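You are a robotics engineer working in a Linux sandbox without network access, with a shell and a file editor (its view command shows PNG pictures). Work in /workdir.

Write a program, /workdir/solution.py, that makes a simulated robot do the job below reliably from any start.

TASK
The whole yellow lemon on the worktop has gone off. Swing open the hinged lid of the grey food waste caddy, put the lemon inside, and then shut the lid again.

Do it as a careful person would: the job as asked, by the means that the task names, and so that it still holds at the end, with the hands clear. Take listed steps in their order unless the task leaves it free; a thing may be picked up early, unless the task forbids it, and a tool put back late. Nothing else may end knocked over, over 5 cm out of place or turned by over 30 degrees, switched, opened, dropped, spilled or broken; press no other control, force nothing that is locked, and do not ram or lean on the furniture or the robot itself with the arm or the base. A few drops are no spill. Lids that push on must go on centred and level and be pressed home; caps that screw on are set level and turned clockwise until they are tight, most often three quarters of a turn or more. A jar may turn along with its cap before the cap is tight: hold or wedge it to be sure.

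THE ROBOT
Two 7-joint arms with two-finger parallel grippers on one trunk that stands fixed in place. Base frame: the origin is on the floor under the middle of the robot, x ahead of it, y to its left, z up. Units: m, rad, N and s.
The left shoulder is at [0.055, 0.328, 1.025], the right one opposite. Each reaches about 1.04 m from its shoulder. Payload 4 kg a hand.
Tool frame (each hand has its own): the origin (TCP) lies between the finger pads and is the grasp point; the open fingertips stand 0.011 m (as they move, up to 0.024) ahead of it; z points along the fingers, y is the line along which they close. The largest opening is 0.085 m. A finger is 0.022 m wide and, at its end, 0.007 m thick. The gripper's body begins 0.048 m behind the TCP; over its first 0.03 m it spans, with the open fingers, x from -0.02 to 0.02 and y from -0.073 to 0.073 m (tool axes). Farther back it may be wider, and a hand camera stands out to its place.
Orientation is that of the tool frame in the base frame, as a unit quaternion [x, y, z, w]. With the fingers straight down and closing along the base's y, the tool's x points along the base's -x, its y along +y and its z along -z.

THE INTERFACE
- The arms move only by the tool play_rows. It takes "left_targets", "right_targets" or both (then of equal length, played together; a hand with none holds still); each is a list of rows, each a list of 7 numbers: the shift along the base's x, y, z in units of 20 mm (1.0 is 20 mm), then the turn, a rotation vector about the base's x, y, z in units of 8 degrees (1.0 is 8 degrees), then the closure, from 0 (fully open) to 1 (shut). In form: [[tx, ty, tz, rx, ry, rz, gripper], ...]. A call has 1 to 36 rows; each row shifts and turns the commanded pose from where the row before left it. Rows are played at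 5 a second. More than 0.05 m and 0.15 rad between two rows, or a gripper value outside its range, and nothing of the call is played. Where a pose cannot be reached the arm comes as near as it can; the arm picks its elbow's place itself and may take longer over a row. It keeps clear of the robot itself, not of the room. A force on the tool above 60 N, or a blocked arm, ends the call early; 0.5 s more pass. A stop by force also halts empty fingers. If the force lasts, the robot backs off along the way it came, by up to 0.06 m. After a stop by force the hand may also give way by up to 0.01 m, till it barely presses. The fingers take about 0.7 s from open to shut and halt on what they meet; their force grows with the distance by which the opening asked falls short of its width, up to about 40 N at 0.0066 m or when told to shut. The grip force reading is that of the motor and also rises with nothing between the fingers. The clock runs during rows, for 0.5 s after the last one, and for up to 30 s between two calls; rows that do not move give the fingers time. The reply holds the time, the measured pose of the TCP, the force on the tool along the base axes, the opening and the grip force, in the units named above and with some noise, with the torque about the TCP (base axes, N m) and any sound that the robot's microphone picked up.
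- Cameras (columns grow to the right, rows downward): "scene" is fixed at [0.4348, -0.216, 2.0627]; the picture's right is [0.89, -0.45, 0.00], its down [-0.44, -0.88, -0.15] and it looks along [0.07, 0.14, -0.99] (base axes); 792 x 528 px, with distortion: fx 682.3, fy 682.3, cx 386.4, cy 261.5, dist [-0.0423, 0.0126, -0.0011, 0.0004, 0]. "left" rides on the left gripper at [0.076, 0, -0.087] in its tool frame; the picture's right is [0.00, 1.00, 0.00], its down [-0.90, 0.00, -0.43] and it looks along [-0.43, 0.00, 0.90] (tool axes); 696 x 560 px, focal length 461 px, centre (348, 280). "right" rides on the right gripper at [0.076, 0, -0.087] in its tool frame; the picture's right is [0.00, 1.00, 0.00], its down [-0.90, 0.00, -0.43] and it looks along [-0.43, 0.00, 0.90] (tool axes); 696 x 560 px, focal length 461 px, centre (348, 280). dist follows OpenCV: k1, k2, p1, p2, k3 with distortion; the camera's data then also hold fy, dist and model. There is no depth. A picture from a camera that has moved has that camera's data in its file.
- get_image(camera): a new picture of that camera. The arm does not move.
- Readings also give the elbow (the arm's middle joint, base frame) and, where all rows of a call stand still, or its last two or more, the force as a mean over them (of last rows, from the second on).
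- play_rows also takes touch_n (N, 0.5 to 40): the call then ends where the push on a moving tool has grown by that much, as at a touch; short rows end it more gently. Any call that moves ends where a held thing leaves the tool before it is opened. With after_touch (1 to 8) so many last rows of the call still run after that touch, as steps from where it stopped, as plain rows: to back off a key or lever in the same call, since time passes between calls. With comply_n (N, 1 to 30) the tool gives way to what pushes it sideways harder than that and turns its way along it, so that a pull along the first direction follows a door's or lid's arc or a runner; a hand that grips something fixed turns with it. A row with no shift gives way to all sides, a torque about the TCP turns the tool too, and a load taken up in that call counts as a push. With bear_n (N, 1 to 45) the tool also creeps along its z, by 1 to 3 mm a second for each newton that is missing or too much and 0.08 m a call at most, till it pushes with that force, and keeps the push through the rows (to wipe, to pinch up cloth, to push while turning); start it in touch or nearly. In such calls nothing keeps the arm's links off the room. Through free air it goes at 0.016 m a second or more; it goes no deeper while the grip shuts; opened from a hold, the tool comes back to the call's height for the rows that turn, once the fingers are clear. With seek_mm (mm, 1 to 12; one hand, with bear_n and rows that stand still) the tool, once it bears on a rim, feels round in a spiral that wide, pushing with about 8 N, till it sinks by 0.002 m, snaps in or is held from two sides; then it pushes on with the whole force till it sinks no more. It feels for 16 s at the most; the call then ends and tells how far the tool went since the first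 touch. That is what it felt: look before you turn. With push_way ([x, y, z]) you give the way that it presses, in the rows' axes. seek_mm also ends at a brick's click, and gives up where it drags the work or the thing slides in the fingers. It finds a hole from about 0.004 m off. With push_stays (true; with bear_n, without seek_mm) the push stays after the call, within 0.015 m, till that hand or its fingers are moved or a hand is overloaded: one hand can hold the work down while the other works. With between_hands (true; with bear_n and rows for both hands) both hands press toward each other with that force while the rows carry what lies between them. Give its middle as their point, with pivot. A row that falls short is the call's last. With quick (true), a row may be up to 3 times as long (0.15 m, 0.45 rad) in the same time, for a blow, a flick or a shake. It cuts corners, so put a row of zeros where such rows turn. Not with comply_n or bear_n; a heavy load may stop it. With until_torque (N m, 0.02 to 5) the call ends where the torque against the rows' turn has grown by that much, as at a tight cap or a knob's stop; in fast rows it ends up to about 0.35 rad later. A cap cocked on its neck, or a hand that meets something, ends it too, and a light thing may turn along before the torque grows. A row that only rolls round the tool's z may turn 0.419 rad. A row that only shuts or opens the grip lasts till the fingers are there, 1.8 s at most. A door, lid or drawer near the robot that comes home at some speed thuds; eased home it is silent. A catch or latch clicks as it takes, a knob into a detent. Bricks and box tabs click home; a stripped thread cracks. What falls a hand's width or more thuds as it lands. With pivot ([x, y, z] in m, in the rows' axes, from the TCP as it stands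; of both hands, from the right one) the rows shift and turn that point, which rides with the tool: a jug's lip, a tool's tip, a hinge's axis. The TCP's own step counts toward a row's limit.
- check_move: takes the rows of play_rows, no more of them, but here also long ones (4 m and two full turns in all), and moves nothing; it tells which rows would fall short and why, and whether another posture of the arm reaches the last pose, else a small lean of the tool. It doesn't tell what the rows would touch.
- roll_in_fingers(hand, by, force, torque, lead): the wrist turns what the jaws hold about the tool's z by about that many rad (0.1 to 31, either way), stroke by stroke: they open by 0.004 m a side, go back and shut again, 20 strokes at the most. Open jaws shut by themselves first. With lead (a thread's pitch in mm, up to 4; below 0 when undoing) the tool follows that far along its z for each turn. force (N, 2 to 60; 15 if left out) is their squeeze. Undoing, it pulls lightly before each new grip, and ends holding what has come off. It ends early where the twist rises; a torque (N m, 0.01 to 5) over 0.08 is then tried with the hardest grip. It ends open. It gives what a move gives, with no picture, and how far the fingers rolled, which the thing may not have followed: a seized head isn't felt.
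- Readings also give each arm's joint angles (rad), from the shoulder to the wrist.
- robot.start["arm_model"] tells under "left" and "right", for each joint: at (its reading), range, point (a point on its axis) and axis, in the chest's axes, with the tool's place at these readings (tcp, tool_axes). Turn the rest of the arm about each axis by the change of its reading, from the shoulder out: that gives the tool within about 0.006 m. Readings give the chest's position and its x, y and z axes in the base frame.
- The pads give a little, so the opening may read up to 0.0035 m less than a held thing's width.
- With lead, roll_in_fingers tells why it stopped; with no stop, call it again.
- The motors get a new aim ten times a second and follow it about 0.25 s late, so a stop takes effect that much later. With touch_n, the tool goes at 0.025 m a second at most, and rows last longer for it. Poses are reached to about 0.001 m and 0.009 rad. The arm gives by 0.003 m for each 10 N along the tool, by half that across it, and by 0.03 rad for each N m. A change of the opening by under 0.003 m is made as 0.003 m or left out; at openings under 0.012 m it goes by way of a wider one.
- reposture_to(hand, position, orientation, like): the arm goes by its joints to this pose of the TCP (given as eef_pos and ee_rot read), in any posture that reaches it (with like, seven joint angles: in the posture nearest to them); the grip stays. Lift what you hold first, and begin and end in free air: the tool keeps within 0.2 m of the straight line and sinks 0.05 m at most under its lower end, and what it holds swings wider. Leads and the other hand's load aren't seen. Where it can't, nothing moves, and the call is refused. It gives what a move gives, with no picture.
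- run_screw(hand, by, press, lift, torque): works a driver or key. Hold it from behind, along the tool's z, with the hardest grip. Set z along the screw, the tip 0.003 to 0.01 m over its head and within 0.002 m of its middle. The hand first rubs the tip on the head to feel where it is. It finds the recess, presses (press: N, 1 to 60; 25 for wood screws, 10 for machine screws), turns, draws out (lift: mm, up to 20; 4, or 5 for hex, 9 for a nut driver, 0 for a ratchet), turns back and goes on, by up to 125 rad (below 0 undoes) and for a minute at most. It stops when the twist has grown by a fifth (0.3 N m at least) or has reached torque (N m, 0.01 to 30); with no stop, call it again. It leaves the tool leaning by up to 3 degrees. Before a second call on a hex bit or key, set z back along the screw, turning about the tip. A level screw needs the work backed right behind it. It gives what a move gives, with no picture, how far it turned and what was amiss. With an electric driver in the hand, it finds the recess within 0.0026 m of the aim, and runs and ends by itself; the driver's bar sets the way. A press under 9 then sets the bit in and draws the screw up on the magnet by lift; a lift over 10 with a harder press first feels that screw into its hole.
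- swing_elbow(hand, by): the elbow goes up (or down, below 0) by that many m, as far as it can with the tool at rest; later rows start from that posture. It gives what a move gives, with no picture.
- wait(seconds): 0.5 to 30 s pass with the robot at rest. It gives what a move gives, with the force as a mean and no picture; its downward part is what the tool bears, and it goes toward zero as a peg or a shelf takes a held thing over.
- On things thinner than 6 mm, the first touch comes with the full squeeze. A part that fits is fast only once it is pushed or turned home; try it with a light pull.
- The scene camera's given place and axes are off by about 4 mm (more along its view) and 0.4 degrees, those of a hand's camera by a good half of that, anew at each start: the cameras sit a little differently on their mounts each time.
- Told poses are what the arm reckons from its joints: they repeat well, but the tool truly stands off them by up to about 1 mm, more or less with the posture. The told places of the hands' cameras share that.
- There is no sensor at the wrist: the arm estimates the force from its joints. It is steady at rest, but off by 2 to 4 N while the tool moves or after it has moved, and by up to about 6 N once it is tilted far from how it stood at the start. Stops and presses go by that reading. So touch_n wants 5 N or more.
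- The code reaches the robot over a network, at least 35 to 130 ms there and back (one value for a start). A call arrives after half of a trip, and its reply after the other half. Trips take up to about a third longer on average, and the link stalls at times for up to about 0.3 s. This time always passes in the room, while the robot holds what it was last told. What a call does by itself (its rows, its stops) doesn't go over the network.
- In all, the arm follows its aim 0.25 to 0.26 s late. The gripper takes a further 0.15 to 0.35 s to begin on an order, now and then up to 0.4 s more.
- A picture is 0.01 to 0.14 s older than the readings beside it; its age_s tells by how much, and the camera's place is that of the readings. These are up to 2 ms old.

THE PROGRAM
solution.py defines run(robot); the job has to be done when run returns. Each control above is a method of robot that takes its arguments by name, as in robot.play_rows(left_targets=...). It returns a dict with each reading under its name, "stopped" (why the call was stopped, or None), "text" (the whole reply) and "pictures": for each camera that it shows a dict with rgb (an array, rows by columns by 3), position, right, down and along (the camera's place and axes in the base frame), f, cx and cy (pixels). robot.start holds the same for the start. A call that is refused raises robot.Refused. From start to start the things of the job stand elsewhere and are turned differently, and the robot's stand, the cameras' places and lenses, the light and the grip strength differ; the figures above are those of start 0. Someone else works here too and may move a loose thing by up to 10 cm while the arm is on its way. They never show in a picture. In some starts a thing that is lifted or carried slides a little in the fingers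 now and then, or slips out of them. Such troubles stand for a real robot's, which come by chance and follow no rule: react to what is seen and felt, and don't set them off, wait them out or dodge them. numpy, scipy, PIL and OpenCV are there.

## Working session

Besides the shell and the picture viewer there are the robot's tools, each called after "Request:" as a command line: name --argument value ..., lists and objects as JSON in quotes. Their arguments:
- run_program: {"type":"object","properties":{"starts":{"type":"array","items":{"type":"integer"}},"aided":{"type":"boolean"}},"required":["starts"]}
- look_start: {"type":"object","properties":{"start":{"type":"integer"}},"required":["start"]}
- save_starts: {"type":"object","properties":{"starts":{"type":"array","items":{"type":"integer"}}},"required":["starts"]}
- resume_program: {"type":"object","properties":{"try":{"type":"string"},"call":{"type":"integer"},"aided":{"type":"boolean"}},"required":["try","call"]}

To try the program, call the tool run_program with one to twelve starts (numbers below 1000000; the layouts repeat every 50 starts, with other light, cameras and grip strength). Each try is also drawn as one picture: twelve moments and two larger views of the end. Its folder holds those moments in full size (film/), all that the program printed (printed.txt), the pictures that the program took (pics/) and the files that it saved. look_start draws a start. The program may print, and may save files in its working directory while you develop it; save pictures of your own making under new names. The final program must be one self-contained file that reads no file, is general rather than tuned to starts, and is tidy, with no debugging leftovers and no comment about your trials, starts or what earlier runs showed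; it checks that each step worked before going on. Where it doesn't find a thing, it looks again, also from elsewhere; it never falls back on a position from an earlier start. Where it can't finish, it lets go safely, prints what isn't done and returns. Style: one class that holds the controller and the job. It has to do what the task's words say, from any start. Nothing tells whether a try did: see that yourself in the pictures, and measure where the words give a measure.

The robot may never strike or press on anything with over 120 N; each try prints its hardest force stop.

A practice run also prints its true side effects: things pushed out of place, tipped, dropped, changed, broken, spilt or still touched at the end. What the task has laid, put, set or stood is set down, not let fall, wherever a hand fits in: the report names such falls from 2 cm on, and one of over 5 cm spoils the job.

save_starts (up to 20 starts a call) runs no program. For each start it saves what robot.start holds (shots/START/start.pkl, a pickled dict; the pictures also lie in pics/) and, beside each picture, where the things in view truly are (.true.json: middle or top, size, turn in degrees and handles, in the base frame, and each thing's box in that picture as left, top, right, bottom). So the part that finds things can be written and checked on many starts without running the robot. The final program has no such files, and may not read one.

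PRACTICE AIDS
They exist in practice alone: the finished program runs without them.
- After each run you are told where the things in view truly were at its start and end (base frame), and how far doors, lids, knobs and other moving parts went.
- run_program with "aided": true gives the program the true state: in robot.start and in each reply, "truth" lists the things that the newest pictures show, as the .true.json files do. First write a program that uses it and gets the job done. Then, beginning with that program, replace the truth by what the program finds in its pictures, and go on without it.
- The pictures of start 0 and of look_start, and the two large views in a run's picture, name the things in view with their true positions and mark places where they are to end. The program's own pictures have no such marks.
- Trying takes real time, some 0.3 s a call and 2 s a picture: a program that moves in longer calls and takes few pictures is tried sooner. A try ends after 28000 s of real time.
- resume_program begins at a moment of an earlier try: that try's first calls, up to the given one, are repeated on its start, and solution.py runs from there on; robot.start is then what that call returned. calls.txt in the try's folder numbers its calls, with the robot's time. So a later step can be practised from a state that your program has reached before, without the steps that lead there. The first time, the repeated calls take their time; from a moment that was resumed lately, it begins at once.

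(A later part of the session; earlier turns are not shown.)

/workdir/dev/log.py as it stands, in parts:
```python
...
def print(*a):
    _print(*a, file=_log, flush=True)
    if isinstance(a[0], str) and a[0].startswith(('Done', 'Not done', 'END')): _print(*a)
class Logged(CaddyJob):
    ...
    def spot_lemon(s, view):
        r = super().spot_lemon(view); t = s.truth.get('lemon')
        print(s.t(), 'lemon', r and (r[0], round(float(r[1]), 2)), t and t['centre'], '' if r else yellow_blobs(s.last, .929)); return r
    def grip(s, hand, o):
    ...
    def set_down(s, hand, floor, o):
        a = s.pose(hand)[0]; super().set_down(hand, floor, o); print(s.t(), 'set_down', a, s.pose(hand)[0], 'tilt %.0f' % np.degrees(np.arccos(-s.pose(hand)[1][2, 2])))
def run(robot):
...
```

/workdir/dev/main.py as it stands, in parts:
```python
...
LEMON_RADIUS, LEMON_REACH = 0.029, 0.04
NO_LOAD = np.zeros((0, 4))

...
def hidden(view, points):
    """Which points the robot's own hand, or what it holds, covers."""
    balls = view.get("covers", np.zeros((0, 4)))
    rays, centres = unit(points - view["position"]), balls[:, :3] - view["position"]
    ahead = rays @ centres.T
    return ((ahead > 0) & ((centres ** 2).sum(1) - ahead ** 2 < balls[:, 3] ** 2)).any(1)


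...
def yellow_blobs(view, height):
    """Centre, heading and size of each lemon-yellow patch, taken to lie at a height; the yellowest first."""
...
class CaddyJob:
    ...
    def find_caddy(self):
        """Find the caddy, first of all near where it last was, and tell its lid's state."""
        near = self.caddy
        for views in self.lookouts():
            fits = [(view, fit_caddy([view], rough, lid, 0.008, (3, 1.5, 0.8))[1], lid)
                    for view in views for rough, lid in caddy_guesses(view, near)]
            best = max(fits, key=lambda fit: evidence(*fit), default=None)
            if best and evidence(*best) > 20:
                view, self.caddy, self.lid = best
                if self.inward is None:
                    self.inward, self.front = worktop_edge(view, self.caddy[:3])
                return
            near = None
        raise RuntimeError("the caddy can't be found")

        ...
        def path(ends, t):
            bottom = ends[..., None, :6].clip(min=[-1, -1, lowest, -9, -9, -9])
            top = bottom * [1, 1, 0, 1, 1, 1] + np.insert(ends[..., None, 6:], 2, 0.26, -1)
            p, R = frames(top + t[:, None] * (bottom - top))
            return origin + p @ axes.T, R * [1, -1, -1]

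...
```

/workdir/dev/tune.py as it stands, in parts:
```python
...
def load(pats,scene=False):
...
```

```bash
cd /workdir && cat > /tmp/ls.py <<'EOF'
import pickle, numpy as np, sys, glob
sys.path.insert(0,'dev')
import main as M
R=[];other=[]
for f in sorted(glob.glob('runs/02[0456]_*/views.pkl')):
    for v in pickle.load(open(f,'rb')):
        t=v['truth'].get('lemon')
        if not t: continue
        for c,h,(s,l) in M.yellow_blobs(v['view'],.929):
            if 0.049<s<0.068 and l<0.095:
                d=np.linalg.norm(c[:2]-t['centre'][:2])
                (R if d<0.03 and t['centre'][2]<0.9305 else other).append((l/s,s,l,d,f[5:16],v['camera'],v['t'],t['centre'][2]))
R.sort(); print(len(R))
for r in R[:8]+R[-3:]: print(r)
print([ (round(o[3],2),o[4],o[5],o[6],o[7]) for o in other if o[3]>0.03])
EOF
python /tmp/ls.py
```

```text
243
(np.float64(1.050535292193515), np.float64(0.05490701433405127), np.float64(0.05768175634689607), np.float64(0.007914296757858052), '020_start11', 'right', 32.3, 0.928)
(np.float64(1.0533023990483197), np.float64(0.054915888961608456), np.float64(0.05784303758913332), np.float64(0.008492504202314833), '020_start11', 'right', 98.2, 0.928)
(np.float64(1.0623275658054712), np.float64(0.05508205440049003), np.float64(0.058515184770837114), np.float64(0.010567107527014778), '020_start11', 'right', 30.1, 0.928)
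(np.float64(1.0643334632315893), np.float64(0.05510150507105006), np.float64(0.058646375721543686), np.float64(0.00580959636698366), '020_start11', 'right', 28.4, 0.928)
(np.float64(1.0719553647316071), np.float64(0.05472303263503477), np.float64(0.058660648407508335), np.float64(0.008078413707158363), '020_start11', 'right', 96.1, 0.928)
(np.float64(1.0766250487409645), np.float64(0.055131916385517926), np.float64(0.059356402165741014), np.float64(0.00680113110535559), '020_start11', 'right', 94.3, 0.928)
(np.float64(1.0833730377772393), np.float64(0.054824205434381386), np.float64(0.059395065985169186), np.float64(0.008150159828102318), '020_start11', 'right', 156.9, 0.928)
(np.float64(1.0894864753983617), np.float64(0.05784031483545787), np.float64(0.06301624074601457), np.float64(0.00165292069022709), '020_start15', 'right', 87.2, 0.928)
(np.float64(1.4894546277196163), np.float64(0.053680945165662804), np.float64(0.07995533219735942), np.float64(0.003488213842516614), '026_start7/', 'left', 141.6, 0.928)
(np.float64(1.515837410119407), np.float64(0.05263765841413071), np.float64(0.07979013180522591), np.float64(0.004394291901373819), '026_start7/', 'left', 35.9, 0.928)
(np.float64(1.5458504514314684), np.float64(0.050360036362001), np.float64(0.07784908494430441), np.float64(0.0063749426007949335), '024_start16', 'right', 66.8, 0.928)
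[]
```

```bash
cd /workdir && sed -i 's/if best and evidence(\*best) > 20:/if best and evidence(*best) > 30:/' dev/main.py && grep -n "evidence(\*best)" dev/main.py && sed -i 's/yellow_blobs(s.last, .929)/yellow_blobs(view, .929)/; s/np.arccos(-s.pose(hand)\[1\]\[2, 2\])/np.arccos(min(1, -s.pose(hand)[1][2, 2]))/' dev/log.py && cat dev/main.py dev/log.py > solution.py
```

```text
581:            if best and evidence(*best) > 30:
```

Request:
run_program --starts '[100,101,103,105,108,109,110,113,124,125,127,129]'

```text
start 100: the program ran to its end; ended at 169 s after 61 calls; force stops 0; side effects: none; picture: runs/027_start100/film.png
truly, at the start (base frame, m): food waste caddy lid middle [0.578, -0.186, 1.095], turned to -0.0 degrees (shut 0.0, open 108.0); lemon middle [0.528, 0.049, 0.928]; food waste caddy middle [0.577, -0.186, 0.994], turned 118.0 degrees; food waste caddy handle middle [0.494, -0.23, 1.053], turned to -94.0 degrees (shut -94.0, open 94.0)
truly, at the end (base frame, m): food waste caddy lid middle [0.565, -0.19, 1.095], turned to -0.0 degrees (shut 0.0, open 108.0); lemon middle [0.584, -0.21, 0.932]; food waste caddy middle [0.564, -0.191, 0.994], turned 119.0 degrees
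truly, parts that move: food waste caddy lid turns from 0 (shut) to 108 (open) degrees: -0 at the start, -0 to 108 on the way, -0 at the end; food waste caddy handle turns from -94 (shut) to 94 (open) degrees: -94 at the start, -94 to -94 on the way, -94 at the end; pause button slides from 3 (shut) to 0 (open) mm: -0 at the start, -0 to -0 on the way, -0 at the end; spray rocker turns from 12 (shut) to 0 (open) degrees: 0 at the start, 0 to 0 on the way, 0 at the end; spray head slides from 0 (shut) to 150 (open) mm: -0 at the start, -0 to -0 on the way, -0 at the end; tap spout turns from -29 (shut) to 75 (open) degrees: -29.3 at the start, -29.3 to -29.3 on the way, -29.3 at the end
Done: the lemon lies in the caddy and the lid is shut.
END 168.6 cpu 17

start 101: the program ran to its end; ended at 186 s after 66 calls; force stops 0; side effects: none; picture: runs/027_start101/film.png
truly, at the start (base frame, m): food waste caddy lid middle [0.71, -0.321, 1.095], turned to -0.0 degrees (shut 0.0, open 108.0); lemon middle [0.617, 0.178, 0.928]; food waste caddy middle [0.71, -0.32, 0.994], turned 7.0 degrees; food waste caddy handle middle [0.698, -0.227, 1.053], turned to -94.0 degrees (shut -94.0, open 94.0)
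truly, at the end (base frame, m): food waste caddy lid middle [0.703, -0.305, 1.095], turned to -0.0 degrees (shut 0.0, open 108.0); lemon middle [0.719, -0.312, 0.932]; food waste caddy middle [0.702, -0.304, 0.994], turned 8.0 degrees
truly, parts that move: food waste caddy lid turns from 0 (shut) to 108 (open) degrees: -0 at the start, -0 to 108 on the way, -0 at the end; food waste caddy handle turns from -94 (shut) to 94 (open) degrees: -94 at the start, -94 to -94 on the way, -94 at the end
Done: the lemon lies in the caddy and the lid is shut.
END 185.4 cpu 15

start 103: the program ran to its end; ended at 170 s after 60 calls; force stops 0; side effects: none; picture: runs/027_start103/film.png
truly, at the start (base frame, m): food waste caddy lid middle [0.603, -0.206, 1.095], turned to -0.0 degrees (shut 0.0, open 108.0); lemon middle [0.715, 0.252, 0.928]; food waste caddy middle [0.604, -0.206, 0.994], turned -65.0 degrees; food waste caddy handle middle [0.689, -0.167, 1.053], turned to -94.0 degrees (shut -94.0, open 94.0)
truly, at the end (base frame, m): food waste caddy lid middle [0.604, -0.204, 1.095], turned to -0.0 degrees (shut 0.0, open 108.0); lemon middle [0.632, -0.228, 0.932]; food waste caddy middle [0.605, -0.204, 0.994], turned -65.0 degrees
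truly, parts that move: food waste caddy lid turns from 0 (shut) to 108 (open) degrees: -0 at the start, -0 to 108 on the way, -0 at the end; food waste caddy handle turns from -94 (shut) to 94 (open) degrees: -94 at the start, -94 to -94 on the way, -94 at the end; pause button slides from 3 (shut) to 0 (open) mm: -0 at the start, -0 to -0 on the way, -0 at the end; spray rocker turns from 12 (shut) to 0 (open) degrees: 0 at the start, 0 to 0 on the way, 0 at the end; spray head slides from 0 (shut) to 150 (open) mm: -0 at the start, -0 to -0 on the way, -0 at the end; tap spout turns from -29 (shut) to 75 (open) degrees: -29.3 at the start, -29.3 to -29.3 on the way, -29.3 at the end
Done: the lemon lies in the caddy and the lid is shut.
END 170.3 cpu 19

start 105: the program ran to its end; ended at 173 s after 61 calls; force stops 0; side effects: none; picture: runs/027_start105/film.png
truly, at the start (base frame, m): food waste caddy lid middle [0.584, -0.307, 1.095], turned to -0.0 degrees (shut 0.0, open 108.0); lemon middle [0.538, 0.221, 0.928]; food waste caddy middle [0.583, -0.306, 0.994], turned 31.0 degrees; food waste caddy handle middle [0.534, -0.226, 1.053], turned to -94.0 degrees (shut -94.0, open 94.0)
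truly, at the end (base frame, m): food waste caddy lid middle [0.579, -0.288, 1.095], turned to -0.0 degrees (shut 0.0, open 108.0); lemon middle [0.597, -0.255, 0.932]; food waste caddy middle [0.578, -0.287, 0.994], turned 31.0 degrees
truly, parts that move: food waste caddy lid turns from 0 (shut) to 108 (open) degrees: -0 at the start, -0 to 108 on the way, -0 at the end; food waste caddy handle turns from -94 (shut) to 94 (open) degrees: -94 at the start, -94 to -94 on the way, -94 at the end
Done: the lemon lies in the caddy and the lid is shut.
END 172.4 cpu 16

start 108: the program ran to its end; ended at 162 s after 59 calls; force stops 0; side effects: none; picture: runs/027_start108/film.png
truly, at the start (base frame, m): food waste caddy lid middle [0.678, -0.261, 1.095], turned to -0.0 degrees (shut 0.0, open 108.0); lemon middle [0.701, 0.103, 0.928]; food waste caddy middle [0.679, -0.261, 0.994], turned -70.0 degrees; food waste caddy handle middle [0.767, -0.23, 1.053], turned to -94.0 degrees (shut -94.0, open 94.0)
truly, at the end (base frame, m): food waste caddy lid middle [0.681, -0.262, 1.095], turned to -0.0 degrees (shut 0.0, open 108.0); lemon middle [0.697, -0.277, 0.932]; food waste caddy middle [0.682, -0.261, 0.994], turned -71.0 degrees
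truly, parts that move: food waste caddy lid turns from 0 (shut) to 108 (open) degrees: -0 at the start, -0 to 108 on the way, -0 at the end; food waste caddy handle turns from -94 (shut) to 94 (open) degrees: -94 at the start, -94 to -94 on the way, -94 at the end; spray head slides from 0 (shut) to 150 (open) mm: -0 at the start, -0 to -0 on the way, -0 at the end; strainer knob slides from 0 (shut) to 4 (open) mm: 0 at the start, 0 to 0 on the way, 0 at the end; pause button slides from 3 (shut) to 0 (open) mm: -0 at the start, -0 to -0 on the way, -0 at the end; spray rocker turns from 12 (shut) to 0 (open) degrees: 0 at the start, 0 to 0 on the way, 0 at the end; tap spout turns from -29 (shut) to 75 (open) degrees: -29.3 at the start, -29.3 to -29.3 on the way, -29.3 at the end
Done: the lemon lies in the caddy and the lid is shut.
END 161.4 cpu 18

start 109: the program ran to its end; ended at 180 s after 65 calls; force stops 0; side effects: none; picture: runs/027_start109/film.png
truly, at the start (base frame, m): food waste caddy lid middle [0.672, -0.411, 1.096], turned to -0.0 degrees (shut 0.0, open 108.0); lemon middle [0.632, 0.069, 0.928]; food waste caddy middle [0.673, -0.41, 0.995], turned 7.0 degrees
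truly, at the end (base frame, m): food waste caddy lid middle [0.666, -0.392, 1.095], turned to -0.0 degrees (shut 0.0, open 108.0); lemon middle [0.677, -0.384, 0.932]
truly, parts that move: food waste caddy lid turns from 0 (shut) to 108 (open) degrees: -0 at the start, -0 to 108 on the way, -0 at the end; food waste caddy handle turns from -94 (shut) to 94 (open) degrees: -94 at the start, -94 to -94 on the way, -94 at the end; spray rocker turns from 12 (shut) to 0 (open) degrees: 0 at the start, 0 to 0 on the way, 0 at the end; spray head slides from 0 (shut) to 150 (open) mm: -0 at the start, -0 to -0 on the way, -0 at the end; strainer knob slides from 0 (shut) to 4 (open) mm: 0 at the start, 0 to 0 on the way, 0 at the end
Done: the lemon lies in the caddy and the lid is shut.
END 179.6 cpu 16

start 110: the program ran to its end; ended at 189 s after 65 calls; force stops 0; side effects: none; picture: runs/027_start110/film.png
truly, at the start (base frame, m): food waste caddy lid middle [0.616, -0.091, 1.096], turned to -0.0 degrees (shut 0.0, open 108.0); lemon middle [0.553, 0.35, 0.928]; food waste caddy middle [0.618, -0.091, 0.995], turned -127.0 degrees; food waste caddy handle middle [0.692, -0.148, 1.054], turned to -94.0 degrees (shut -94.0, open 94.0)
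truly, at the end (base frame, m): food waste caddy lid middle [0.63, -0.102, 1.097], turned to -0.0 degrees (shut 0.0, open 108.0); lemon middle [0.649, -0.121, 0.933]; food waste caddy middle [0.632, -0.103, 0.995], turned -124.0 degrees
truly, parts that move: food waste caddy lid turns from 0 (shut) to 108 (open) degrees: -0 at the start, -0 to 108 on the way, -0 at the end; food waste caddy handle turns from -94 (shut) to 94 (open) degrees: -94 at the start, -94 to -94 on the way, -94 at the end; spray rocker turns from 12 (shut) to 0 (open) degrees: 0 at the start, 0 to 0 on the way, 0 at the end; pause button slides from 3 (shut) to 0 (open) mm: -0 at the start, -0 to -0 on the way, -0 at the end; spray head slides from 0 (shut) to 150 (open) mm: -0 at the start, -0 to -0 on the way, -0 at the end; tap spout turns from -29 (shut) to 75 (open) degrees: -29.3 at the start, -29.3 to -29.3 on the way, -29.3 at the end; toaster browning dial turns from 0 (shut) to 250 (open) degrees: 100 at the start, 100 to 100 on the way, 100 at the end; strainer knob slides from 0 (shut) to 4 (open) mm: 0 at the start, 0 to 0 on the way, 0 at the end
Done: the lemon lies in the caddy and the lid is shut.
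END 189.3 cpu 17

start 113: the program ran to its end; ended at 171 s after 61 calls; force stops 0; side effects: none; picture: runs/027_start113/film.png
truly, at the start (base frame, m): food waste caddy lid middle [0.633, -0.195, 1.095], turned to -0.0 degrees (shut 0.0, open 108.0); lemon middle [0.651, 0.268, 0.928]; food waste caddy middle [0.632, -0.196, 0.994], turned 138.0 degrees; food waste caddy handle middle [0.569, -0.265, 1.053], turned to -94.0 degrees (shut -94.0, open 94.0)
truly, at the end (base frame, m): food waste caddy lid middle [0.625, -0.205, 1.095], turned to -0.0 degrees (shut 0.0, open 108.0); lemon middle [0.649, -0.24, 0.932]; food waste caddy middle [0.624, -0.206, 0.994], turned 138.0 degrees
truly, parts that move: food waste caddy lid turns from 0 (shut) to 108 (open) degrees: -0 at the start, -0 to 108 on the way, -0 at the end; food waste caddy handle turns from -94 (shut) to 94 (open) degrees: -94 at the start, -94 to -94 on the way, -94 at the end; strainer knob slides from 0 (shut) to 4 (open) mm: 0 at the start, 0 to 0 on the way, 0 at the end
Done: the lemon lies in the caddy and the lid is shut.
END 171.1 cpu 17

start 124: the program ran to its end; ended at 174 s after 61 calls; force stops 0; side effects: none; picture: runs/027_start124/film.png
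truly, at the start (base frame, m): food waste caddy lid middle [0.661, -0.238, 1.095], turned to -0.0 degrees (shut 0.0, open 108.0); lemon middle [0.666, 0.405, 0.928]; food waste caddy middle [0.662, -0.237, 0.994], turned -39.0 degrees; food waste caddy handle middle [0.721, -0.164, 1.053], turned to -94.0 degrees (shut -94.0, open 94.0)
truly, at the end (base frame, m): food waste caddy lid middle [0.664, -0.234, 1.096], turned to -0.0 degrees (shut 0.0, open 108.0); lemon middle [0.696, -0.278, 0.933]; food waste caddy middle [0.665, -0.232, 0.995], turned -39.0 degrees
truly, parts that move: food waste caddy lid turns from 0 (shut) to 108 (open) degrees: -0 at the start, -0 to 108 on the way, -0 at the end; food waste caddy handle turns from -94 (shut) to 94 (open) degrees: -94 at the start, -94 to -94 on the way, -94 at the end; pause button slides from 3 (shut) to 0 (open) mm: -0 at the start, -0 to -0 on the way, -0 at the end; spray rocker turns from 12 (shut) to 0 (open) degrees: 0 at the start, 0 to 0 on the way, 0 at the end; spray head slides from 0 (shut) to 150 (open) mm: -0 at the start, -0 to -0 on the way, -0 at the end; tap spout turns from -29 (shut) to 75 (open) degrees: -29.3 at the start, -29.3 to -29.3 on the way, -29.3 at the end; toaster browning dial turns from 0 (shut) to 250 (open) degrees: 100 at the start, 100 to 100 on the way, 100 at the end; strainer knob slides from 0 (shut) to 4 (open) mm: 0 at the start, 0 to 0 on the way, 0 at the end
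Done: the lemon lies in the caddy and the lid is shut.
END 173.6 cpu 18

start 125: the program ran to its end; ended at 174 s after 61 calls; force stops 0; side effects: none; picture: runs/027_start125/film.png
truly, at the start (base frame, m): food waste caddy lid middle [0.562, -0.266, 1.095], turned to -0.0 degrees (shut 0.0, open 108.0); lemon middle [0.535, 0.058, 0.928]; food waste caddy middle [0.561, -0.266, 0.994], turned 114.0 degrees; food waste caddy handle middle [0.475, -0.304, 1.053], turned to -94.0 degrees (shut -94.0, open 94.0)
truly, at the end (base frame, m): food waste caddy lid middle [0.55, -0.273, 1.095], turned to -0.0 degrees (shut 0.0, open 108.0); lemon middle [0.584, -0.307, 0.932]; food waste caddy middle [0.549, -0.273, 0.994], turned 114.0 degrees
truly, parts that move: food waste caddy lid turns from 0 (shut) to 108 (open) degrees: -0 at the start, -0 to 108 on the way, -0 at the end; food waste caddy handle turns from -94 (shut) to 94 (open) degrees: -94 at the start, -94 to -94 on the way, -94 at the end; spray rocker turns from 12 (shut) to 0 (open) degrees: 0 at the start, 0 to 0 on the way, 0 at the end; spray head slides from 0 (shut) to 150 (open) mm: -0 at the start, -0 to -0 on the way, -0 at the end
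Done: the lemon lies in the caddy and the lid is shut.
END 173.7 cpu 17

start 127: the program ran to its end; ended at 187 s after 65 calls; force stops 0; side effects: none; picture: runs/027_start127/film.png
truly, at the start (base frame, m): food waste caddy lid middle [0.648, -0.355, 1.095], turned to -0.0 degrees (shut 0.0, open 108.0); lemon middle [0.706, 0.12, 0.928]; food waste caddy middle [0.648, -0.356, 0.994], turned 173.0 degrees; food waste caddy handle middle [0.637, -0.449, 1.053], turned to -94.0 degrees (shut -94.0, open 94.0)
truly, at the end (base frame, m): food waste caddy lid middle [0.642, -0.36, 1.095], turned to -0.0 degrees (shut 0.0, open 108.0); lemon middle [0.648, -0.357, 0.932]; food waste caddy middle [0.642, -0.361, 0.994], turned 175.0 degrees
truly, parts that move: food waste caddy lid turns from 0 (shut) to 108 (open) degrees: -0 at the start, -0 to 108 on the way, -0 at the end; food waste caddy handle turns from -94 (shut) to 94 (open) degrees: -94 at the start, -94 to -94 on the way, -94 at the end; spray rocker turns from 12 (shut) to 0 (open) degrees: 0 at the start, 0 to 0 on the way, 0 at the end; spray head slides from 0 (shut) to 150 (open) mm: -0 at the start, -0 to -0 on the way, -0 at the end
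Done: the lemon lies in the caddy and the lid is shut.
END 187.2 cpu 18

start 129: the program ran to its end; ended at 176 s after 62 calls; force stops 0; side effects: none; picture: runs/027_start129/film.png
truly, at the start (base frame, m): food waste caddy lid middle [0.664, -0.31, 1.095], turned to -0.0 degrees (shut 0.0, open 108.0); lemon middle [0.582, 0.191, 0.928]; food waste caddy middle [0.665, -0.31, 0.994], turned -112.0 degrees; food waste caddy handle middle [0.752, -0.346, 1.053], turned to -94.0 degrees (shut -94.0, open 94.0)
truly, at the end (base frame, m): food waste caddy lid middle [0.674, -0.316, 1.095], turned to -0.0 degrees (shut 0.0, open 108.0); lemon middle [0.656, -0.33, 0.932]; food waste caddy middle [0.674, -0.316, 0.994], turned -113.0 degrees
truly, parts that move: food waste caddy lid turns from 0 (shut) to 108 (open) degrees: -0 at the start, -0 to 108 on the way, -0 at the end; food waste caddy handle turns from -94 (shut) to 94 (open) degrees: -94 at the start, -94 to -94 on the way, -94 at the end
Done: the lemon lies in the caddy and the lid is shut.
END 175.7 cpu 16
```

```bash
cd /workdir; for d in runs/027_*; do echo "== $d $(grep -E 'PICK' $d/log.txt | awk '{print $3,$4,$5}' | tr '\n' ' ') mingap $(grep route $d/log.txt | awk '{print $NF}' | sort -n | head -1) $(grep set_down $d/log.txt | cut -c16-)"; grep -E '!!|##|confirm False|swing False|HANDOVER|None \[' $d/log.txt | cut -c1-200; done
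```

```text
== runs/027_start100 left True 0.0508  mingap 47 [ 0.578 -0.205  0.954] [ 0.578 -0.205  0.937] tilt 18
105.8   .. left None [("left joints allow a turn about the tool's z of", [2.443, -4.189])] [2.0, -0.8, 5.8] [1.076 2.063 3.674] 0.005 [0.595, 1.011, -0.546, 0.703, 0.396, 1.206, 0.829]
112.2   .. left None [("left joints allow a turn about the tool's z of", [2.443, -4.014])] [2.6, -1.3, 1.4] [0.925 2.937 1.121] 0.007 [0.562, 0.677, -0.531, 0.663, 0.333, 1.457, 0.696]
113.8   .. left None [("left joints allow a turn about the tool's z of", [2.443, -4.014])] [2.6, -1.3, 1.4] [0.925 2.737 0.921] 0.007 [0.562, 0.677, -0.531, 0.663, 0.335, 1.457, 0.696]
== runs/027_start101 right True 0.0521  mingap 43 [ 0.711 -0.3    0.954] [ 0.711 -0.3    0.943] tilt 6
122.8   .. right None [("right joints allow a turn about the tool's z of", [2.793, -4.014])] [-0.1, -1.0, 3.3] [-1.028 -1.085  3.058] 0.006 [0.223, 0.843, 0.415, 0.942, -0.304, 1.3, -0.546]
125.3   .. right None [("right joints allow a turn about the tool's z of", [2.793, -4.014])] [0.2, -0.3, -0.1] [-1.328 -1.385  3.558] 0.006 [0.223, 0.845, 0.414, 0.939, -0.304, 1.304, -0.546]
171.0   .. right None [("right joints allow a turn about the tool's z of", [1.92, -4.538])] [-2.2, 1.2, 7.7] [-0.306  0.576  6.13 ] 0.006 [0.063, 0.681, 0.312, 0.763, -0.075, 1.431, -1.262]
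173.0   .. right None [("right joints allow a turn about the tool's z of", [1.92, -4.538])] [-1.3, 1.3, 0.1] [0.094 0.876 6.23 ] 0.006 [0.061, 0.682, 0.312, 0.759, -0.075, 1.435, -1.262]
== runs/027_start103 left True 0.052  mingap 49 [ 0.618 -0.229  0.954] [ 0.618 -0.229  0.94 ] tilt 25
158.1   .. right None [("right joints allow a turn about the tool's z of", [4.887, -1.047])] [4.9, 0.5, 6.8] [-0.394  1.092  3.354] 0.008 [-0.148, -0.124, 0.021, 2.325, -1.635, 0.518, 1.97]
160.1   .. right None [("right joints allow a turn about the tool's z of", [4.887, -1.047])] [3.9, 0.1, 0.8] [-0.394  1.092  3.354] 0.010 [-0.148, -0.124, 0.021, 2.327, -1.641, 0.52, 1.977]
== runs/027_start105 right True 0.0519  mingap 48 [ 0.599 -0.273  0.956] [ 0.599 -0.273  0.939] tilt 0
158.4   .. right None [("right joints allow a turn about the tool's z of", [2.269, -4.363])] [0.4, 2.5, 7.8] [0.604 1.7   3.721] 0.005 [0.127, 0.581, 0.267, 0.885, 0.024, 1.569, -0.93]
160.5   .. right None [("right joints allow a turn about the tool's z of", [2.269, -4.363])] [0.7, 1.5, 2.0] [0.504 1.8   3.821] 0.004 [0.127, 0.581, 0.267, 0.885, 0.024, 1.569, -0.93]
== runs/027_start108 right True 0.0515  mingap 48 [ 0.68  -0.27   0.953] [ 0.681 -0.27   0.942] tilt 5
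== runs/027_start109 right True 0.0513  mingap 42 [ 0.671 -0.382  0.955] [ 0.672 -0.382  0.938] tilt 3
119.5   .. right None [("right joints allow a turn about the tool's z of", [2.967, -3.84])] [0.1, -0.1, 3.6] [ 1.223 -0.059  3.799] 0.008 [0.182, 0.822, 0.614, 1.051, -0.457, 1.349, -0.278]
166.3   .. right None [("right joints allow a turn about the tool's z of", [1.92, -4.538])] [0.5, -0.1, 2.8] [-1.075  0.739  2.85 ] 0.003 [-0.211, 0.716, -0.049, 0.66, 0.185, 1.581, -1.23]
== runs/027_start110 left True 0.0525  mingap 48 [ 0.645 -0.123  0.955] [ 0.645 -0.122  0.939] tilt 16
 59.5   .. right None [("right joints allow a turn about the tool's z of", [5.585, -1.222])] [-3.0, -3.3, 4.3] [ 0.699 -1.754  2.683] 0.009 [0.667, 0.572, 0.084, 0.915, 1.114, 1.285, 1.773]
 61.7   .. right None [("right joints allow a turn about the tool's z of", [5.585, -1.222])] [-2.4, -2.5, 1.4] [ 0.799 -1.754  2.683] 0.009 [0.667, 0.571, 0.084, 0.915, 1.114, 1.283, 1.772]
116.0   .. left None [("left joints allow a turn about the tool's z of", [4.189, -2.443])] [0.9, -0.4, 1.3] [-0.993 -1.435  2.49 ] 0.005 [0.621, 0.948, -0.103, 0.735, 0.089, 1.178, -0.866]
171.0   .. right None [("right joints allow a turn about the tool's z of", [3.84, -2.269])] [-0.4, -1.0, 5.9] [-0.632  2.981  1.847] 0.012 [1.213, 0.791, 0.141, 1.576, 1.4, 1.618, 0.787]
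173.0   .. right None [("right joints allow a turn about the tool's z of", [3.84, -2.269])] [-0.5, -2.5, 0.5] [-0.532  2.881  1.947] 0.013 [1.213, 0.791, 0.141, 1.576, 1.4, 1.616, 0.789]
176.3   .. right None [("right joints allow a turn about the tool's z of", [3.84, -2.269])] [0.1, -3.3, 0.8] [-0.987  3.107 -1.415] 0.014 [1.347, 0.834, 0.099, 1.487, 1.307, 1.761, 0.815]
178.7   .. right None [("right joints allow a turn about the tool's z of", [4.712, -1.571])] [0.2, -2.4, 1.0] [-0.667  2.877 -1.435] 0.012 [1.1, 0.44, -0.075, 0.963, 0.956, 1.714, 1.569]
== runs/027_start113 left True 0.0524  mingap 49 [ 0.65  -0.226  0.956] [ 0.649 -0.226  0.941] tilt 28
 61.3   .. right None [("right joints allow a turn about the tool's z of", [4.189, -1.92])] [0.4, -0.4, -0.1] [ 1.446 -0.632 -2.64 ] 0.006 [-0.96, 0.131, -0.536, 1.176, -0.703, 1.562, 1.173]
 63.7   .. right None [("right joints allow a turn about the tool's z of", [4.189, -1.92])] [-1.1, 0.0, -1.0] [ 0.952 -0.587 -2.946] 0.007 [-1.018, 0.141, -0.499, 1.049, -0.737, 1.712, 1.159]
105.5   .. left None [("left joints allow a turn about the tool's z of", [2.618, -3.84])] [1.1, 1.8, 1.3] [-0.33  -0.705  4.059] 0.009 [0.648, 1.026, -0.346, 0.679, 0.337, 0.986, 0.536]
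107.9   .. left None [("left joints allow a turn about the tool's z of", [2.618, -3.84])] [1.3, 2.7, -1.1] [-0.23  -0.605  4.459] 0.009 [0.649, 1.028, -0.346, 0.668, 0.335, 0.995, 0.539]
== runs/027_start124 left True 0.0504  mingap 49 [ 0.703 -0.262  0.955] [ 0.704 -0.261  0.944] tilt 35
108.2   .. left None [("left joints allow a turn about the tool's z of", [2.618, -3.665])] [-0.8, 1.7, 5.7] [ 0.989 -1.531  4.115] 0.007 [0.661, 1.171, -0.279, 0.391, 0.182, 0.986, 0.529]
110.2   .. left None [("left joints allow a turn about the tool's z of", [2.618, -3.665])] [-0.1, 3.0, 1.0] [ 0.689 -1.231  4.015] 0.006 [0.661, 1.175, -0.281, 0.384, 0.18, 0.995, 0.531]
165.0   .. right None [("right joints allow a turn about the tool's z of", [2.443, -3.491])] [-1.0, 1.3, -1.6] [-2.076 -2.199 -1.186] 0.004 [-0.867, 0.635, -0.066, 1.976, -1.449, 1.614, -0.527]
== runs/027_start125 left True 0.05  mingap 34 [ 0.573 -0.3    0.952] [ 0.574 -0.3    0.942] tilt 29
107.4   .. left None [("left joints allow a turn about the tool's z of", [3.84, -2.793])] [-0.2, -0.7, 4.0] [2.273 0.06  4.142] 0.006 [0.815, 1.014, -0.288, 0.7, 0.354, 0.958, -0.59]
110.0   .. left None [("left joints allow a turn about the tool's z of", [3.84, -2.793])] [-0.1, -1.3, -0.3] [2.173 0.26  5.042] 0.006 [0.815, 1.014, -0.288, 0.698, 0.353, 0.962, -0.588]
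== runs/027_start127 right True 0.0508  mingap 42 [ 0.628 -0.367  0.956] [ 0.628 -0.368  0.943] tilt 3
172.8   .. right None [("right joints allow a turn about the tool's z of", [4.887, -1.92])] [-2.6, -0.2, 10.1] [-0.335  0.529  5.964] 0.014 [0.182, 0.492, 0.086, 1.068, -0.031, 1.318, 1.379]
174.8   .. right None [("right joints allow a turn about the tool's z of", [4.887, -1.92])] [-0.6, 0.6, 0.8] [-0.535 -0.071  6.164] 0.014 [0.18, 0.49, 0.084, 1.068, -0.03, 1.318, 1.377]
== runs/027_start129 right True 0.0528  mingap 49 [ 0.664 -0.326  0.957] [ 0.663 -0.326  0.94 ] tilt 5
117.9   .. right None [("right joints allow a turn about the tool's z of", [3.84, -3.142])] [1.1, 0.6, 1.2] [-1.308  2.541  1.803] 0.010 [-0.197, 0.761, -0.407, 1.136, 0.291, 1.215, 0.227]
119.4   .. right None [("right joints allow a turn about the tool's z of", [3.84, -3.142])] [1.1, 0.6, 2.2] [-1.408  2.541  1.903] 0.010 [-0.195, 0.759, -0.407, 1.136, 0.29, 1.216, 0.229]
```

```bash
cd /workdir && python - <<'EOF'
s=open('dev/main.py').read()
a='''    balls = view.get("covers", np.zeros((0, 4)))'''
assert s.count(a)==1
s=s.replace("NO_LOAD = np.zeros((0, 4))","NO_BALLS = np.zeros((0, 4))").replace("NO_LOAD","NO_BALLS").replace(a,'''    balls = view.get("covers", NO_BALLS)''')
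open('dev/main.py','w').write(s.rstrip('\n')+'\n')
import ast,re,collections
t=ast.parse(s)
names=collections.Counter(re.findall(r'[A-Za-z_][A-Za-z_0-9]*',s))
for n in ast.walk(t):
    if isinstance(n,(ast.FunctionDef,ast.ClassDef)) and names[n.name]<2: print('unused',n.name)
    if isinstance(n,ast.Name) and isinstance(n.ctx,ast.Store) and names[n.id]<2: print('unused',n.id)
print(max(map(len,s.split('\n'))), s.count('\n'))
EOF
grep -nE "open\(|truth|pickle|start [0-9]|import |print\(|#" dev/main.py | cut -c1-170; cp dev/main.py solution.py; cp dev/main.py dev/main_v5.py; python -c "import solution"; sed -n 548,590p solution.py
```

```text
unused __init__
133 1035
2:import cv2
3:import numpy as np
4:from scipy.spatial.transform import Rotation, Slerp
9:CLEAR_DEPTH = 0.39  # behind this much of the worktop stand the tap and the washing-up
17:# The caddy's frame: origin under its middle, x toward the tab, z up. The lid's frame starts at the hinge.
22:RIM, RIM_RADIUS = np.array([(0.187, 0, 0.005), (0.187, 0, 0.007)]), 0.005  # the lid's rounded edge beside the tab
30:# Pinches of the tab's two ends: where across the pad they lie, the hand's roll, and the hand's range
31:# of lean toward the hinge, on the way and with the lid shut (degrees, 0 is square to the lid).
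36:# ---------------------------------------------------------------- geometry
101:# ---------------------------------------------------------------- arm and hand
165:# ---------------------------------------------------------------- pictures
423:    # ------------------------------------------------------------ moving
525:    # ------------------------------------------------------------ seeing
596:            # The shut caddy looks much the same from behind.
634:    # ------------------------------------------------------------ planning
650:        # With the elbow swung to the best side, the wrist has to bend only this much.
703:            # Half a stride is taken off each gap, so that the thin lid can't hide between two poses.
708:                # A load stays low and over the middle of the free strip, where a slip does least harm.
747:                    # A rolled pinch creeps along the pads when it pivots on the tab.
820:    # ------------------------------------------------------------ the lid
823:        # Leaning a little more keeps the gap from costing any reach.
840:        # Closing fingers also advance, so most of their closing is done before they touch.
853:        # The upright lid is kept in slight tension: pushed down, it would tip the caddy backward.
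888:            # The open lid would give way to the fingers, so only the shut one is pressed.
896:    # ------------------------------------------------------------ the lemon
1007:    # ------------------------------------------------------------ the job
1026:            print("Done: the lemon lies in the caddy and the lid is shut.")
1028:            print(f"Not done: {', '.join(name for name, _ in steps)} ({trouble}).")
            self.aim[camera] = p, R
            view.update({name: R @ axis for name, axis in axes.items()}, position=p + R @ place)
            balls = self.balls(camera)
            balls = balls[balls[:, 2] > -0.07]
            view["covers"] = np.column_stack([placed(balls[:, :3], p, R), balls[:, 3] + 0.002])
        return view

    def pan(self, hand):
        """Pictures from a hand that is raised at its rest and swung high over the worktop."""
        raised, views = rest_joints(hand) - [0, 0.3, 0.35, 0, 0, 0], []
        if self.take_posture(hand, raised):
            for swing in (0.5, -0.1, -0.7):
                if self.take_posture(hand, np.r_[swing * SIDE[hand], raised[1:]]):
                    views.append(self.look(hand))
            self.take_posture(hand, raised)
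        self.take_posture(hand, rest_joints(hand))
        return views

    def lookouts(self):
        """Sets of pictures to seek things in: twice the scene's, with both arms out of the way, then the hands'."""
        for hand in SIDE:
            self.rest(hand)
        for _ in range(2):
            yield [self.look("scene")]
        yield [view for hand in SIDE for view in self.pan(hand)]

    def find_caddy(self):
        """Find the caddy, first of all near where it last was, and tell its lid's state."""
        near = self.caddy
        for views in self.lookouts():
            fits = [(view, fit_caddy([view], rough, lid, 0.008, (3, 1.5, 0.8))[1], lid)
                    for view in views for rough, lid in caddy_guesses(view, near)]
            best = max(fits, key=lambda fit: evidence(*fit), default=None)
            if best and evidence(*best) > 30:
                view, self.caddy, self.lid = best
                if self.inward is None:
                    self.inward, self.front = worktop_edge(view, self.caddy[:3])
                return
            near = None
        raise RuntimeError("the caddy can't be found")

    def survey(self, view):
        """Refine the caddy's pose from close by; gives how far it was off, or infinity if it isn't seen."""
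```

Request:
run_program --starts '[30,31,32,33,34,35,36,37,38,39]'

```text
start 30: the program ran to its end; ended at 178 s after 62 calls; force stops 0; side effects: none; picture: runs/028_start30/film.png
truly, at the start (base frame, m): food waste caddy lid middle [0.64, -0.064, 1.095], turned to -0.0 degrees (shut 0.0, open 108.0); lemon middle [0.568, 0.283, 0.928]; food waste caddy middle [0.64, -0.063, 0.994], turned -2.0 degrees; food waste caddy handle middle [0.644, 0.031, 1.053], turned to -94.0 degrees (shut -94.0, open 94.0)
truly, at the end (base frame, m): food waste caddy lid middle [0.643, -0.047, 1.095], turned to -0.0 degrees (shut 0.0, open 108.0); lemon middle [0.638, -0.063, 0.932]; food waste caddy middle [0.643, -0.046, 0.994], turned -3.0 degrees
truly, parts that move: food waste caddy lid turns from 0 (shut) to 108 (open) degrees: -0 at the start, -0 to 108 on the way, -0 at the end; food waste caddy handle turns from -94 (shut) to 94 (open) degrees: -94 at the start, -94 to -94 on the way, -94 at the end; pause button slides from 3 (shut) to 0 (open) mm: -0 at the start, -0 to -0 on the way, -0 at the end; spray rocker turns from 12 (shut) to 0 (open) degrees: 0 at the start, 0 to 0 on the way, 0 at the end; spray head slides from 0 (shut) to 150 (open) mm: -0 at the start, -0 to -0 on the way, -0 at the end
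Done: the lemon lies in the caddy and the lid is shut.

start 31: the program ran to its end; ended at 183 s after 66 calls; force stops 0; side effects: none; picture: runs/028_start31/film.png
truly, at the start (base frame, m): food waste caddy lid middle [0.678, 0.024, 1.095], turned to -0.0 degrees (shut 0.0, open 108.0); lemon middle [0.777, 0.399, 0.928]; food waste caddy middle [0.678, 0.023, 0.994], turned 157.0 degrees; food waste caddy handle middle [0.642, -0.063, 1.053], turned to -94.0 degrees (shut -94.0, open 94.0)
truly, at the end (base frame, m): food waste caddy lid middle [0.672, 0.022, 1.095], turned to -0.0 degrees (shut 0.0, open 108.0); lemon middle [0.695, 0.021, 0.932]; food waste caddy middle [0.672, 0.021, 0.994], turned 158.0 degrees
truly, parts that move: food waste caddy lid turns from 0 (shut) to 108 (open) degrees: -0 at the start, -0 to 108 on the way, -0 at the end; food waste caddy handle turns from -94 (shut) to 94 (open) degrees: -94 at the start, -94 to -94 on the way, -94 at the end; spray rocker turns from 12 (shut) to 0 (open) degrees: 0 at the start, 0 to 0 on the way, 0 at the end; spray head slides from 0 (shut) to 150 (open) mm: -0 at the start, -0 to -0 on the way, -0 at the end; pause button slides from 3 (shut) to 0 (open) mm: -0 at the start, -0 to -0 on the way, -0 at the end; strainer knob slides from 0 (shut) to 4 (open) mm: 0 at the start, 0 to 0 on the way, 0 at the end; tap spout turns from -29 (shut) to 75 (open) degrees: -29.3 at the start, -29.3 to -29.3 on the way, -29.3 at the end
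Done: the lemon lies in the caddy and the lid is shut.

start 32: the program ran to its end; ended at 166 s after 60 calls; force stops 0; side effects: none; picture: runs/028_start32/film.png
truly, at the start (base frame, m): food waste caddy lid middle [0.667, -0.011, 1.095], turned to -0.0 degrees (shut 0.0, open 108.0); lemon middle [0.57, 0.232, 0.928]; food waste caddy middle [0.667, -0.012, 0.994], turned -161.0 degrees; food waste caddy handle middle [0.697, -0.101, 1.053], turned to -94.0 degrees (shut -94.0, open 94.0)
truly, at the end (base frame, m): food waste caddy lid middle [0.666, -0.021, 1.095], turned to -0.0 degrees (shut 0.0, open 108.0); food waste caddy middle [0.666, -0.022, 0.994], turned -162.0 degrees
truly, parts that move: food waste caddy lid turns from 0 (shut) to 108 (open) degrees: -0 at the start, -0 to 108 on the way, -0 at the end; food waste caddy handle turns from -94 (shut) to 94 (open) degrees: -94 at the start, -94 to -94 on the way, -94 at the end
Done: the lemon lies in the caddy and the lid is shut.

start 33: the program ran to its end; ended at 168 s after 59 calls; force stops 0; side effects: none; picture: runs/028_start33/film.png
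truly, at the start (base frame, m): food waste caddy lid middle [0.674, -0.373, 1.096], turned to -0.0 degrees (shut 0.0, open 108.0); lemon middle [0.578, 0.086, 0.928]; food waste caddy middle [0.676, -0.374, 0.995], turned -171.0 degrees
truly, at the end (base frame, m): food waste caddy lid middle [0.678, -0.384, 1.096], turned to -0.0 degrees (shut 0.0, open 108.0); lemon middle [0.667, -0.38, 0.933]; food waste caddy middle [0.679, -0.385, 0.995], turned -172.0 degrees
truly, parts that move: food waste caddy lid turns from 0 (shut) to 108 (open) degrees: -0 at the start, -0 to 108 on the way, -0 at the end; food waste caddy handle turns from -94 (shut) to 94 (open) degrees: -94 at the start, -94 to -94 on the way, -94 at the end
Done: the lemon lies in the caddy and the lid is shut.

start 34: the program ran to its end; ended at 209 s after 71 calls; force stops 0; side effects: none; picture: runs/028_start34/film.png
truly, at the start (base frame, m): food waste caddy lid middle [0.649, -0.269, 1.095], turned to -0.0 degrees (shut 0.0, open 108.0); lemon middle [0.694, 0.409, 0.928]; food waste caddy middle [0.65, -0.269, 0.994], turned -102.0 degrees; food waste caddy handle middle [0.742, -0.288, 1.053], turned to -94.0 degrees (shut -94.0, open 94.0)
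truly, at the end (base frame, m): food waste caddy lid middle [0.647, -0.269, 1.095], turned to -0.0 degrees (shut 0.0, open 108.0); lemon middle [0.674, -0.303, 0.932]; food waste caddy middle [0.648, -0.269, 0.994], turned -102.0 degrees
truly, parts that move: food waste caddy lid turns from 0 (shut) to 108 (open) degrees: -0 at the start, -0 to 108 on the way, -0 at the end; food waste caddy handle turns from -94 (shut) to 94 (open) degrees: -94 at the start, -94 to -94 on the way, -94 at the end; spray rocker turns from 12 (shut) to 0 (open) degrees: 0 at the start, 0 to 0 on the way, 0 at the end; toaster browning dial turns from 0 (shut) to 250 (open) degrees: 100 at the start, 100 to 100 on the way, 100 at the end; spray head slides from 0 (shut) to 150 (open) mm: -0 at the start, -0 to -0 on the way, -0 at the end; pause button slides from 3 (shut) to 0 (open) mm: -0 at the start, -0 to -0 on the way, -0 at the end; toaster cancel button slides from 0 (shut) to 2 (open) mm: -0 at the start, -0 to -0 on the way, -0 at the end; top drawer slides from 0 (shut) to 475 (open) mm: 0 at the start, 0 to 0 on the way, 0 at the end
Done: the lemon lies in the caddy and the lid is shut.

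start 35: the program ran to its end; ended at 189 s after 72 calls; force stops 0; side effects: none; picture: runs/028_start35/film.png
truly, at the start (base frame, m): food waste caddy lid middle [0.658, -0.293, 1.095], turned to -0.0 degrees (shut 0.0, open 108.0); lemon middle [0.553, 0.344, 0.928]; food waste caddy middle [0.658, -0.292, 0.994], turned -10.0 degrees; food waste caddy handle middle [0.675, -0.2, 1.053], turned to -94.0 degrees (shut -94.0, open 94.0)
truly, at the end (base frame, m): food waste caddy lid middle [0.618, -0.221, 1.095], turned to -0.0 degrees (shut 0.0, open 108.0); lemon middle [0.588, -0.202, 0.932]; food waste caddy middle [0.618, -0.22, 0.994], turned -14.0 degrees
truly, parts that move: food waste caddy lid turns from 0 (shut) to 108 (open) degrees: -0 at the start, -0 to 108 on the way, -0 at the end; food waste caddy handle turns from -94 (shut) to 94 (open) degrees: -94 at the start, -94 to -94 on the way, -94 at the end
Done: the lemon lies in the caddy and the lid is shut.

start 36: the program ran to its end; ended at 162 s after 59 calls; force stops 0; side effects: none; picture: runs/028_start36/film.png
truly, at the start (base frame, m): food waste caddy lid middle [0.672, -0.261, 1.095], turned to -0.0 degrees (shut 0.0, open 108.0); lemon middle [0.624, 0.246, 0.928]; food waste caddy middle [0.673, -0.26, 0.994], turned -45.0 degrees; food waste caddy handle middle [0.739, -0.194, 1.053], turned to -94.0 degrees (shut -94.0, open 94.0)
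truly, at the end (base frame, m): food waste caddy lid middle [0.68, -0.252, 1.095], turned to -0.0 degrees (shut 0.0, open 108.0); lemon middle [0.665, -0.252, 0.932]
truly, parts that move: food waste caddy lid turns from 0 (shut) to 108 (open) degrees: -0 at the start, -0 to 108 on the way, -0 at the end; food waste caddy handle turns from -94 (shut) to 94 (open) degrees: -94 at the start, -94 to -94 on the way, -94 at the end; pause button slides from 3 (shut) to 0 (open) mm: -0 at the start, -0 to -0 on the way, -0 at the end; spray rocker turns from 12 (shut) to 0 (open) degrees: 0 at the start, 0 to 0 on the way, 0 at the end; spray head slides from 0 (shut) to 150 (open) mm: -0 at the start, -0 to -0 on the way, -0 at the end; tap spout turns from -29 (shut) to 75 (open) degrees: -29.3 at the start, -29.3 to -29.3 on the way, -29.3 at the end
Done: the lemon lies in the caddy and the lid is shut.

start 37: the program ran to its end; ended at 172 s after 62 calls; force stops 0; side effects: none; picture: runs/028_start37/film.png
truly, at the start (base frame, m): food waste caddy lid middle [0.604, -0.199, 1.095], turned to -0.0 degrees (shut 0.0, open 108.0); lemon middle [0.602, 0.315, 0.928]; food waste caddy middle [0.604, -0.2, 0.994], turned 166.0 degrees; food waste caddy handle middle [0.582, -0.291, 1.053], turned to -94.0 degrees (shut -94.0, open 94.0)
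truly, at the end (base frame, m): food waste caddy lid middle [0.601, -0.21, 1.095], turned to -0.0 degrees (shut 0.0, open 108.0); lemon middle [0.624, -0.25, 0.932]; food waste caddy middle [0.601, -0.211, 0.994], turned 167.0 degrees
truly, parts that move: food waste caddy lid turns from 0 (shut) to 108 (open) degrees: -0 at the start, -0 to 108 on the way, -0 at the end; food waste caddy handle turns from -94 (shut) to 94 (open) degrees: -94 at the start, -94 to -94 on the way, -94 at the end; spray rocker turns from 12 (shut) to 0 (open) degrees: 0 at the start, 0 to 0 on the way, 0 at the end; pause button slides from 3 (shut) to 0 (open) mm: -0 at the start, -0 to -0 on the way, -0 at the end; spray head slides from 0 (shut) to 150 (open) mm: -0 at the start, -0 to -0 on the way, -0 at the end
Done: the lemon lies in the caddy and the lid is shut.

start 38: the program ran to its end; ended at 175 s after 60 calls; force stops 0; side effects: none; picture: runs/028_start38/film.png
truly, at the start (base frame, m): food waste caddy lid middle [0.672, -0.281, 1.095], turned to -0.0 degrees (shut 0.0, open 108.0); lemon middle [0.687, -0.048, 0.928]; food waste caddy middle [0.671, -0.28, 0.994], turned 37.0 degrees; food waste caddy handle middle [0.614, -0.205, 1.053], turned to -94.0 degrees (shut -94.0, open 94.0)
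truly, at the end (base frame, m): food waste caddy lid middle [0.687, -0.293, 1.095], turned to -0.0 degrees (shut 0.0, open 108.0); food waste caddy middle [0.687, -0.293, 0.994], turned 38.0 degrees
truly, parts that move: food waste caddy lid turns from 0 (shut) to 108 (open) degrees: -0 at the start, -0 to 108 on the way, -0 at the end; food waste caddy handle turns from -94 (shut) to 94 (open) degrees: -94 at the start, -94 to -94 on the way, -94 at the end
Done: the lemon lies in the caddy and the lid is shut.

start 39: the program ran to its end; ended at 190 s after 65 calls; force stops 0; side effects: none; picture: runs/028_start39/film.png
truly, at the start (base frame, m): food waste caddy lid middle [0.59, -0.077, 1.095], turned to -0.0 degrees (shut 0.0, open 108.0); lemon middle [0.681, 0.135, 0.928]; food waste caddy middle [0.591, -0.077, 0.994], turned -103.0 degrees; food waste caddy handle middle [0.682, -0.099, 1.053], turned to -94.0 degrees (shut -94.0, open 94.0)
truly, at the end (base frame, m): food waste caddy lid middle [0.61, -0.082, 1.095], turned to -0.0 degrees (shut 0.0, open 108.0); lemon middle [0.622, -0.081, 0.932]; food waste caddy middle [0.611, -0.082, 0.994], turned -103.0 degrees
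truly, parts that move: food waste caddy lid turns from 0 (shut) to 108 (open) degrees: -0 at the start, -0 to 108 on the way, -0 at the end; food waste caddy handle turns from -94 (shut) to 94 (open) degrees: -94 at the start, -94 to -94 on the way, -94 at the end; pause button slides from 3 (shut) to 0 (open) mm: -0 at the start, -0 to -0 on the way, -0 at the end; spray rocker turns from 12 (shut) to 0 (open) degrees: 0 at the start, 0 to 0 on the way, 0 at the end; spray head slides from 0 (shut) to 150 (open) mm: -0 at the start, -0 to -0 on the way, -0 at the end; tap spout turns from -29 (shut) to 75 (open) degrees: -29.3 at the start, -29.3 to -29.3 on the way, -29.3 at the end; strainer knob slides from 0 (shut) to 4 (open) mm: 0 at the start, 0 to 0 on the way, 0 at the end
Done: the lemon lies in the caddy and the lid is shut.
```

```bash
cd /workdir && python - <<'EOF'
from PIL import Image
import numpy as np
ims=[np.array(Image.open(f'runs/028_start{s}/film.png').convert('RGB'))[:600] for s in (32,38,34)]
Image.fromarray(np.vstack(ims)).save('/tmp/c.png')
EOF
ls runs/028_start35/pics | grep png | tr '\n' ' '; cut -c1-140 runs/028_start35/calls.txt | sed -n 1,26p
```

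```text
000_left.png 000_right.png 000_scene.png 007_scene.png 010_right.png 012_right.png 014_right.png 021_scene.png 024_right.png 026_right.png 029_right.png 043_right.png 046_scene.png 052_right.png 054_right.png 063_right.png 072_right.png 075_right.png 077_right.png 079_right.png 092_right.png 095_scene.png 1 1.6 s play_rows
2 10.0 s reposture_to
3 11.3 s play_rows
4 20.1 s reposture_to
5 20.2 s get_image
6 30.3 s play_rows
7 30.3 s get_image
8 33.4 s play_rows
9 33.5 s get_image
10 35.1 s play_rows
11 35.2 s get_image
12 36.5 s play_rows
13 38.5 s play_rows
14 39.8 s play_rows
15 45.4 s play_rows
16 45.4 s get_image
17 52.9 s play_rows
18 53.0 s get_image
19 56.1 s play_rows
20 56.2 s get_image
21 58.1 s play_rows
22 58.1 s get_image
23 60.0 s play_rows
24 61.6 s play_rows
25 63.1 s play_rows
26 70.7 s play_rows
```

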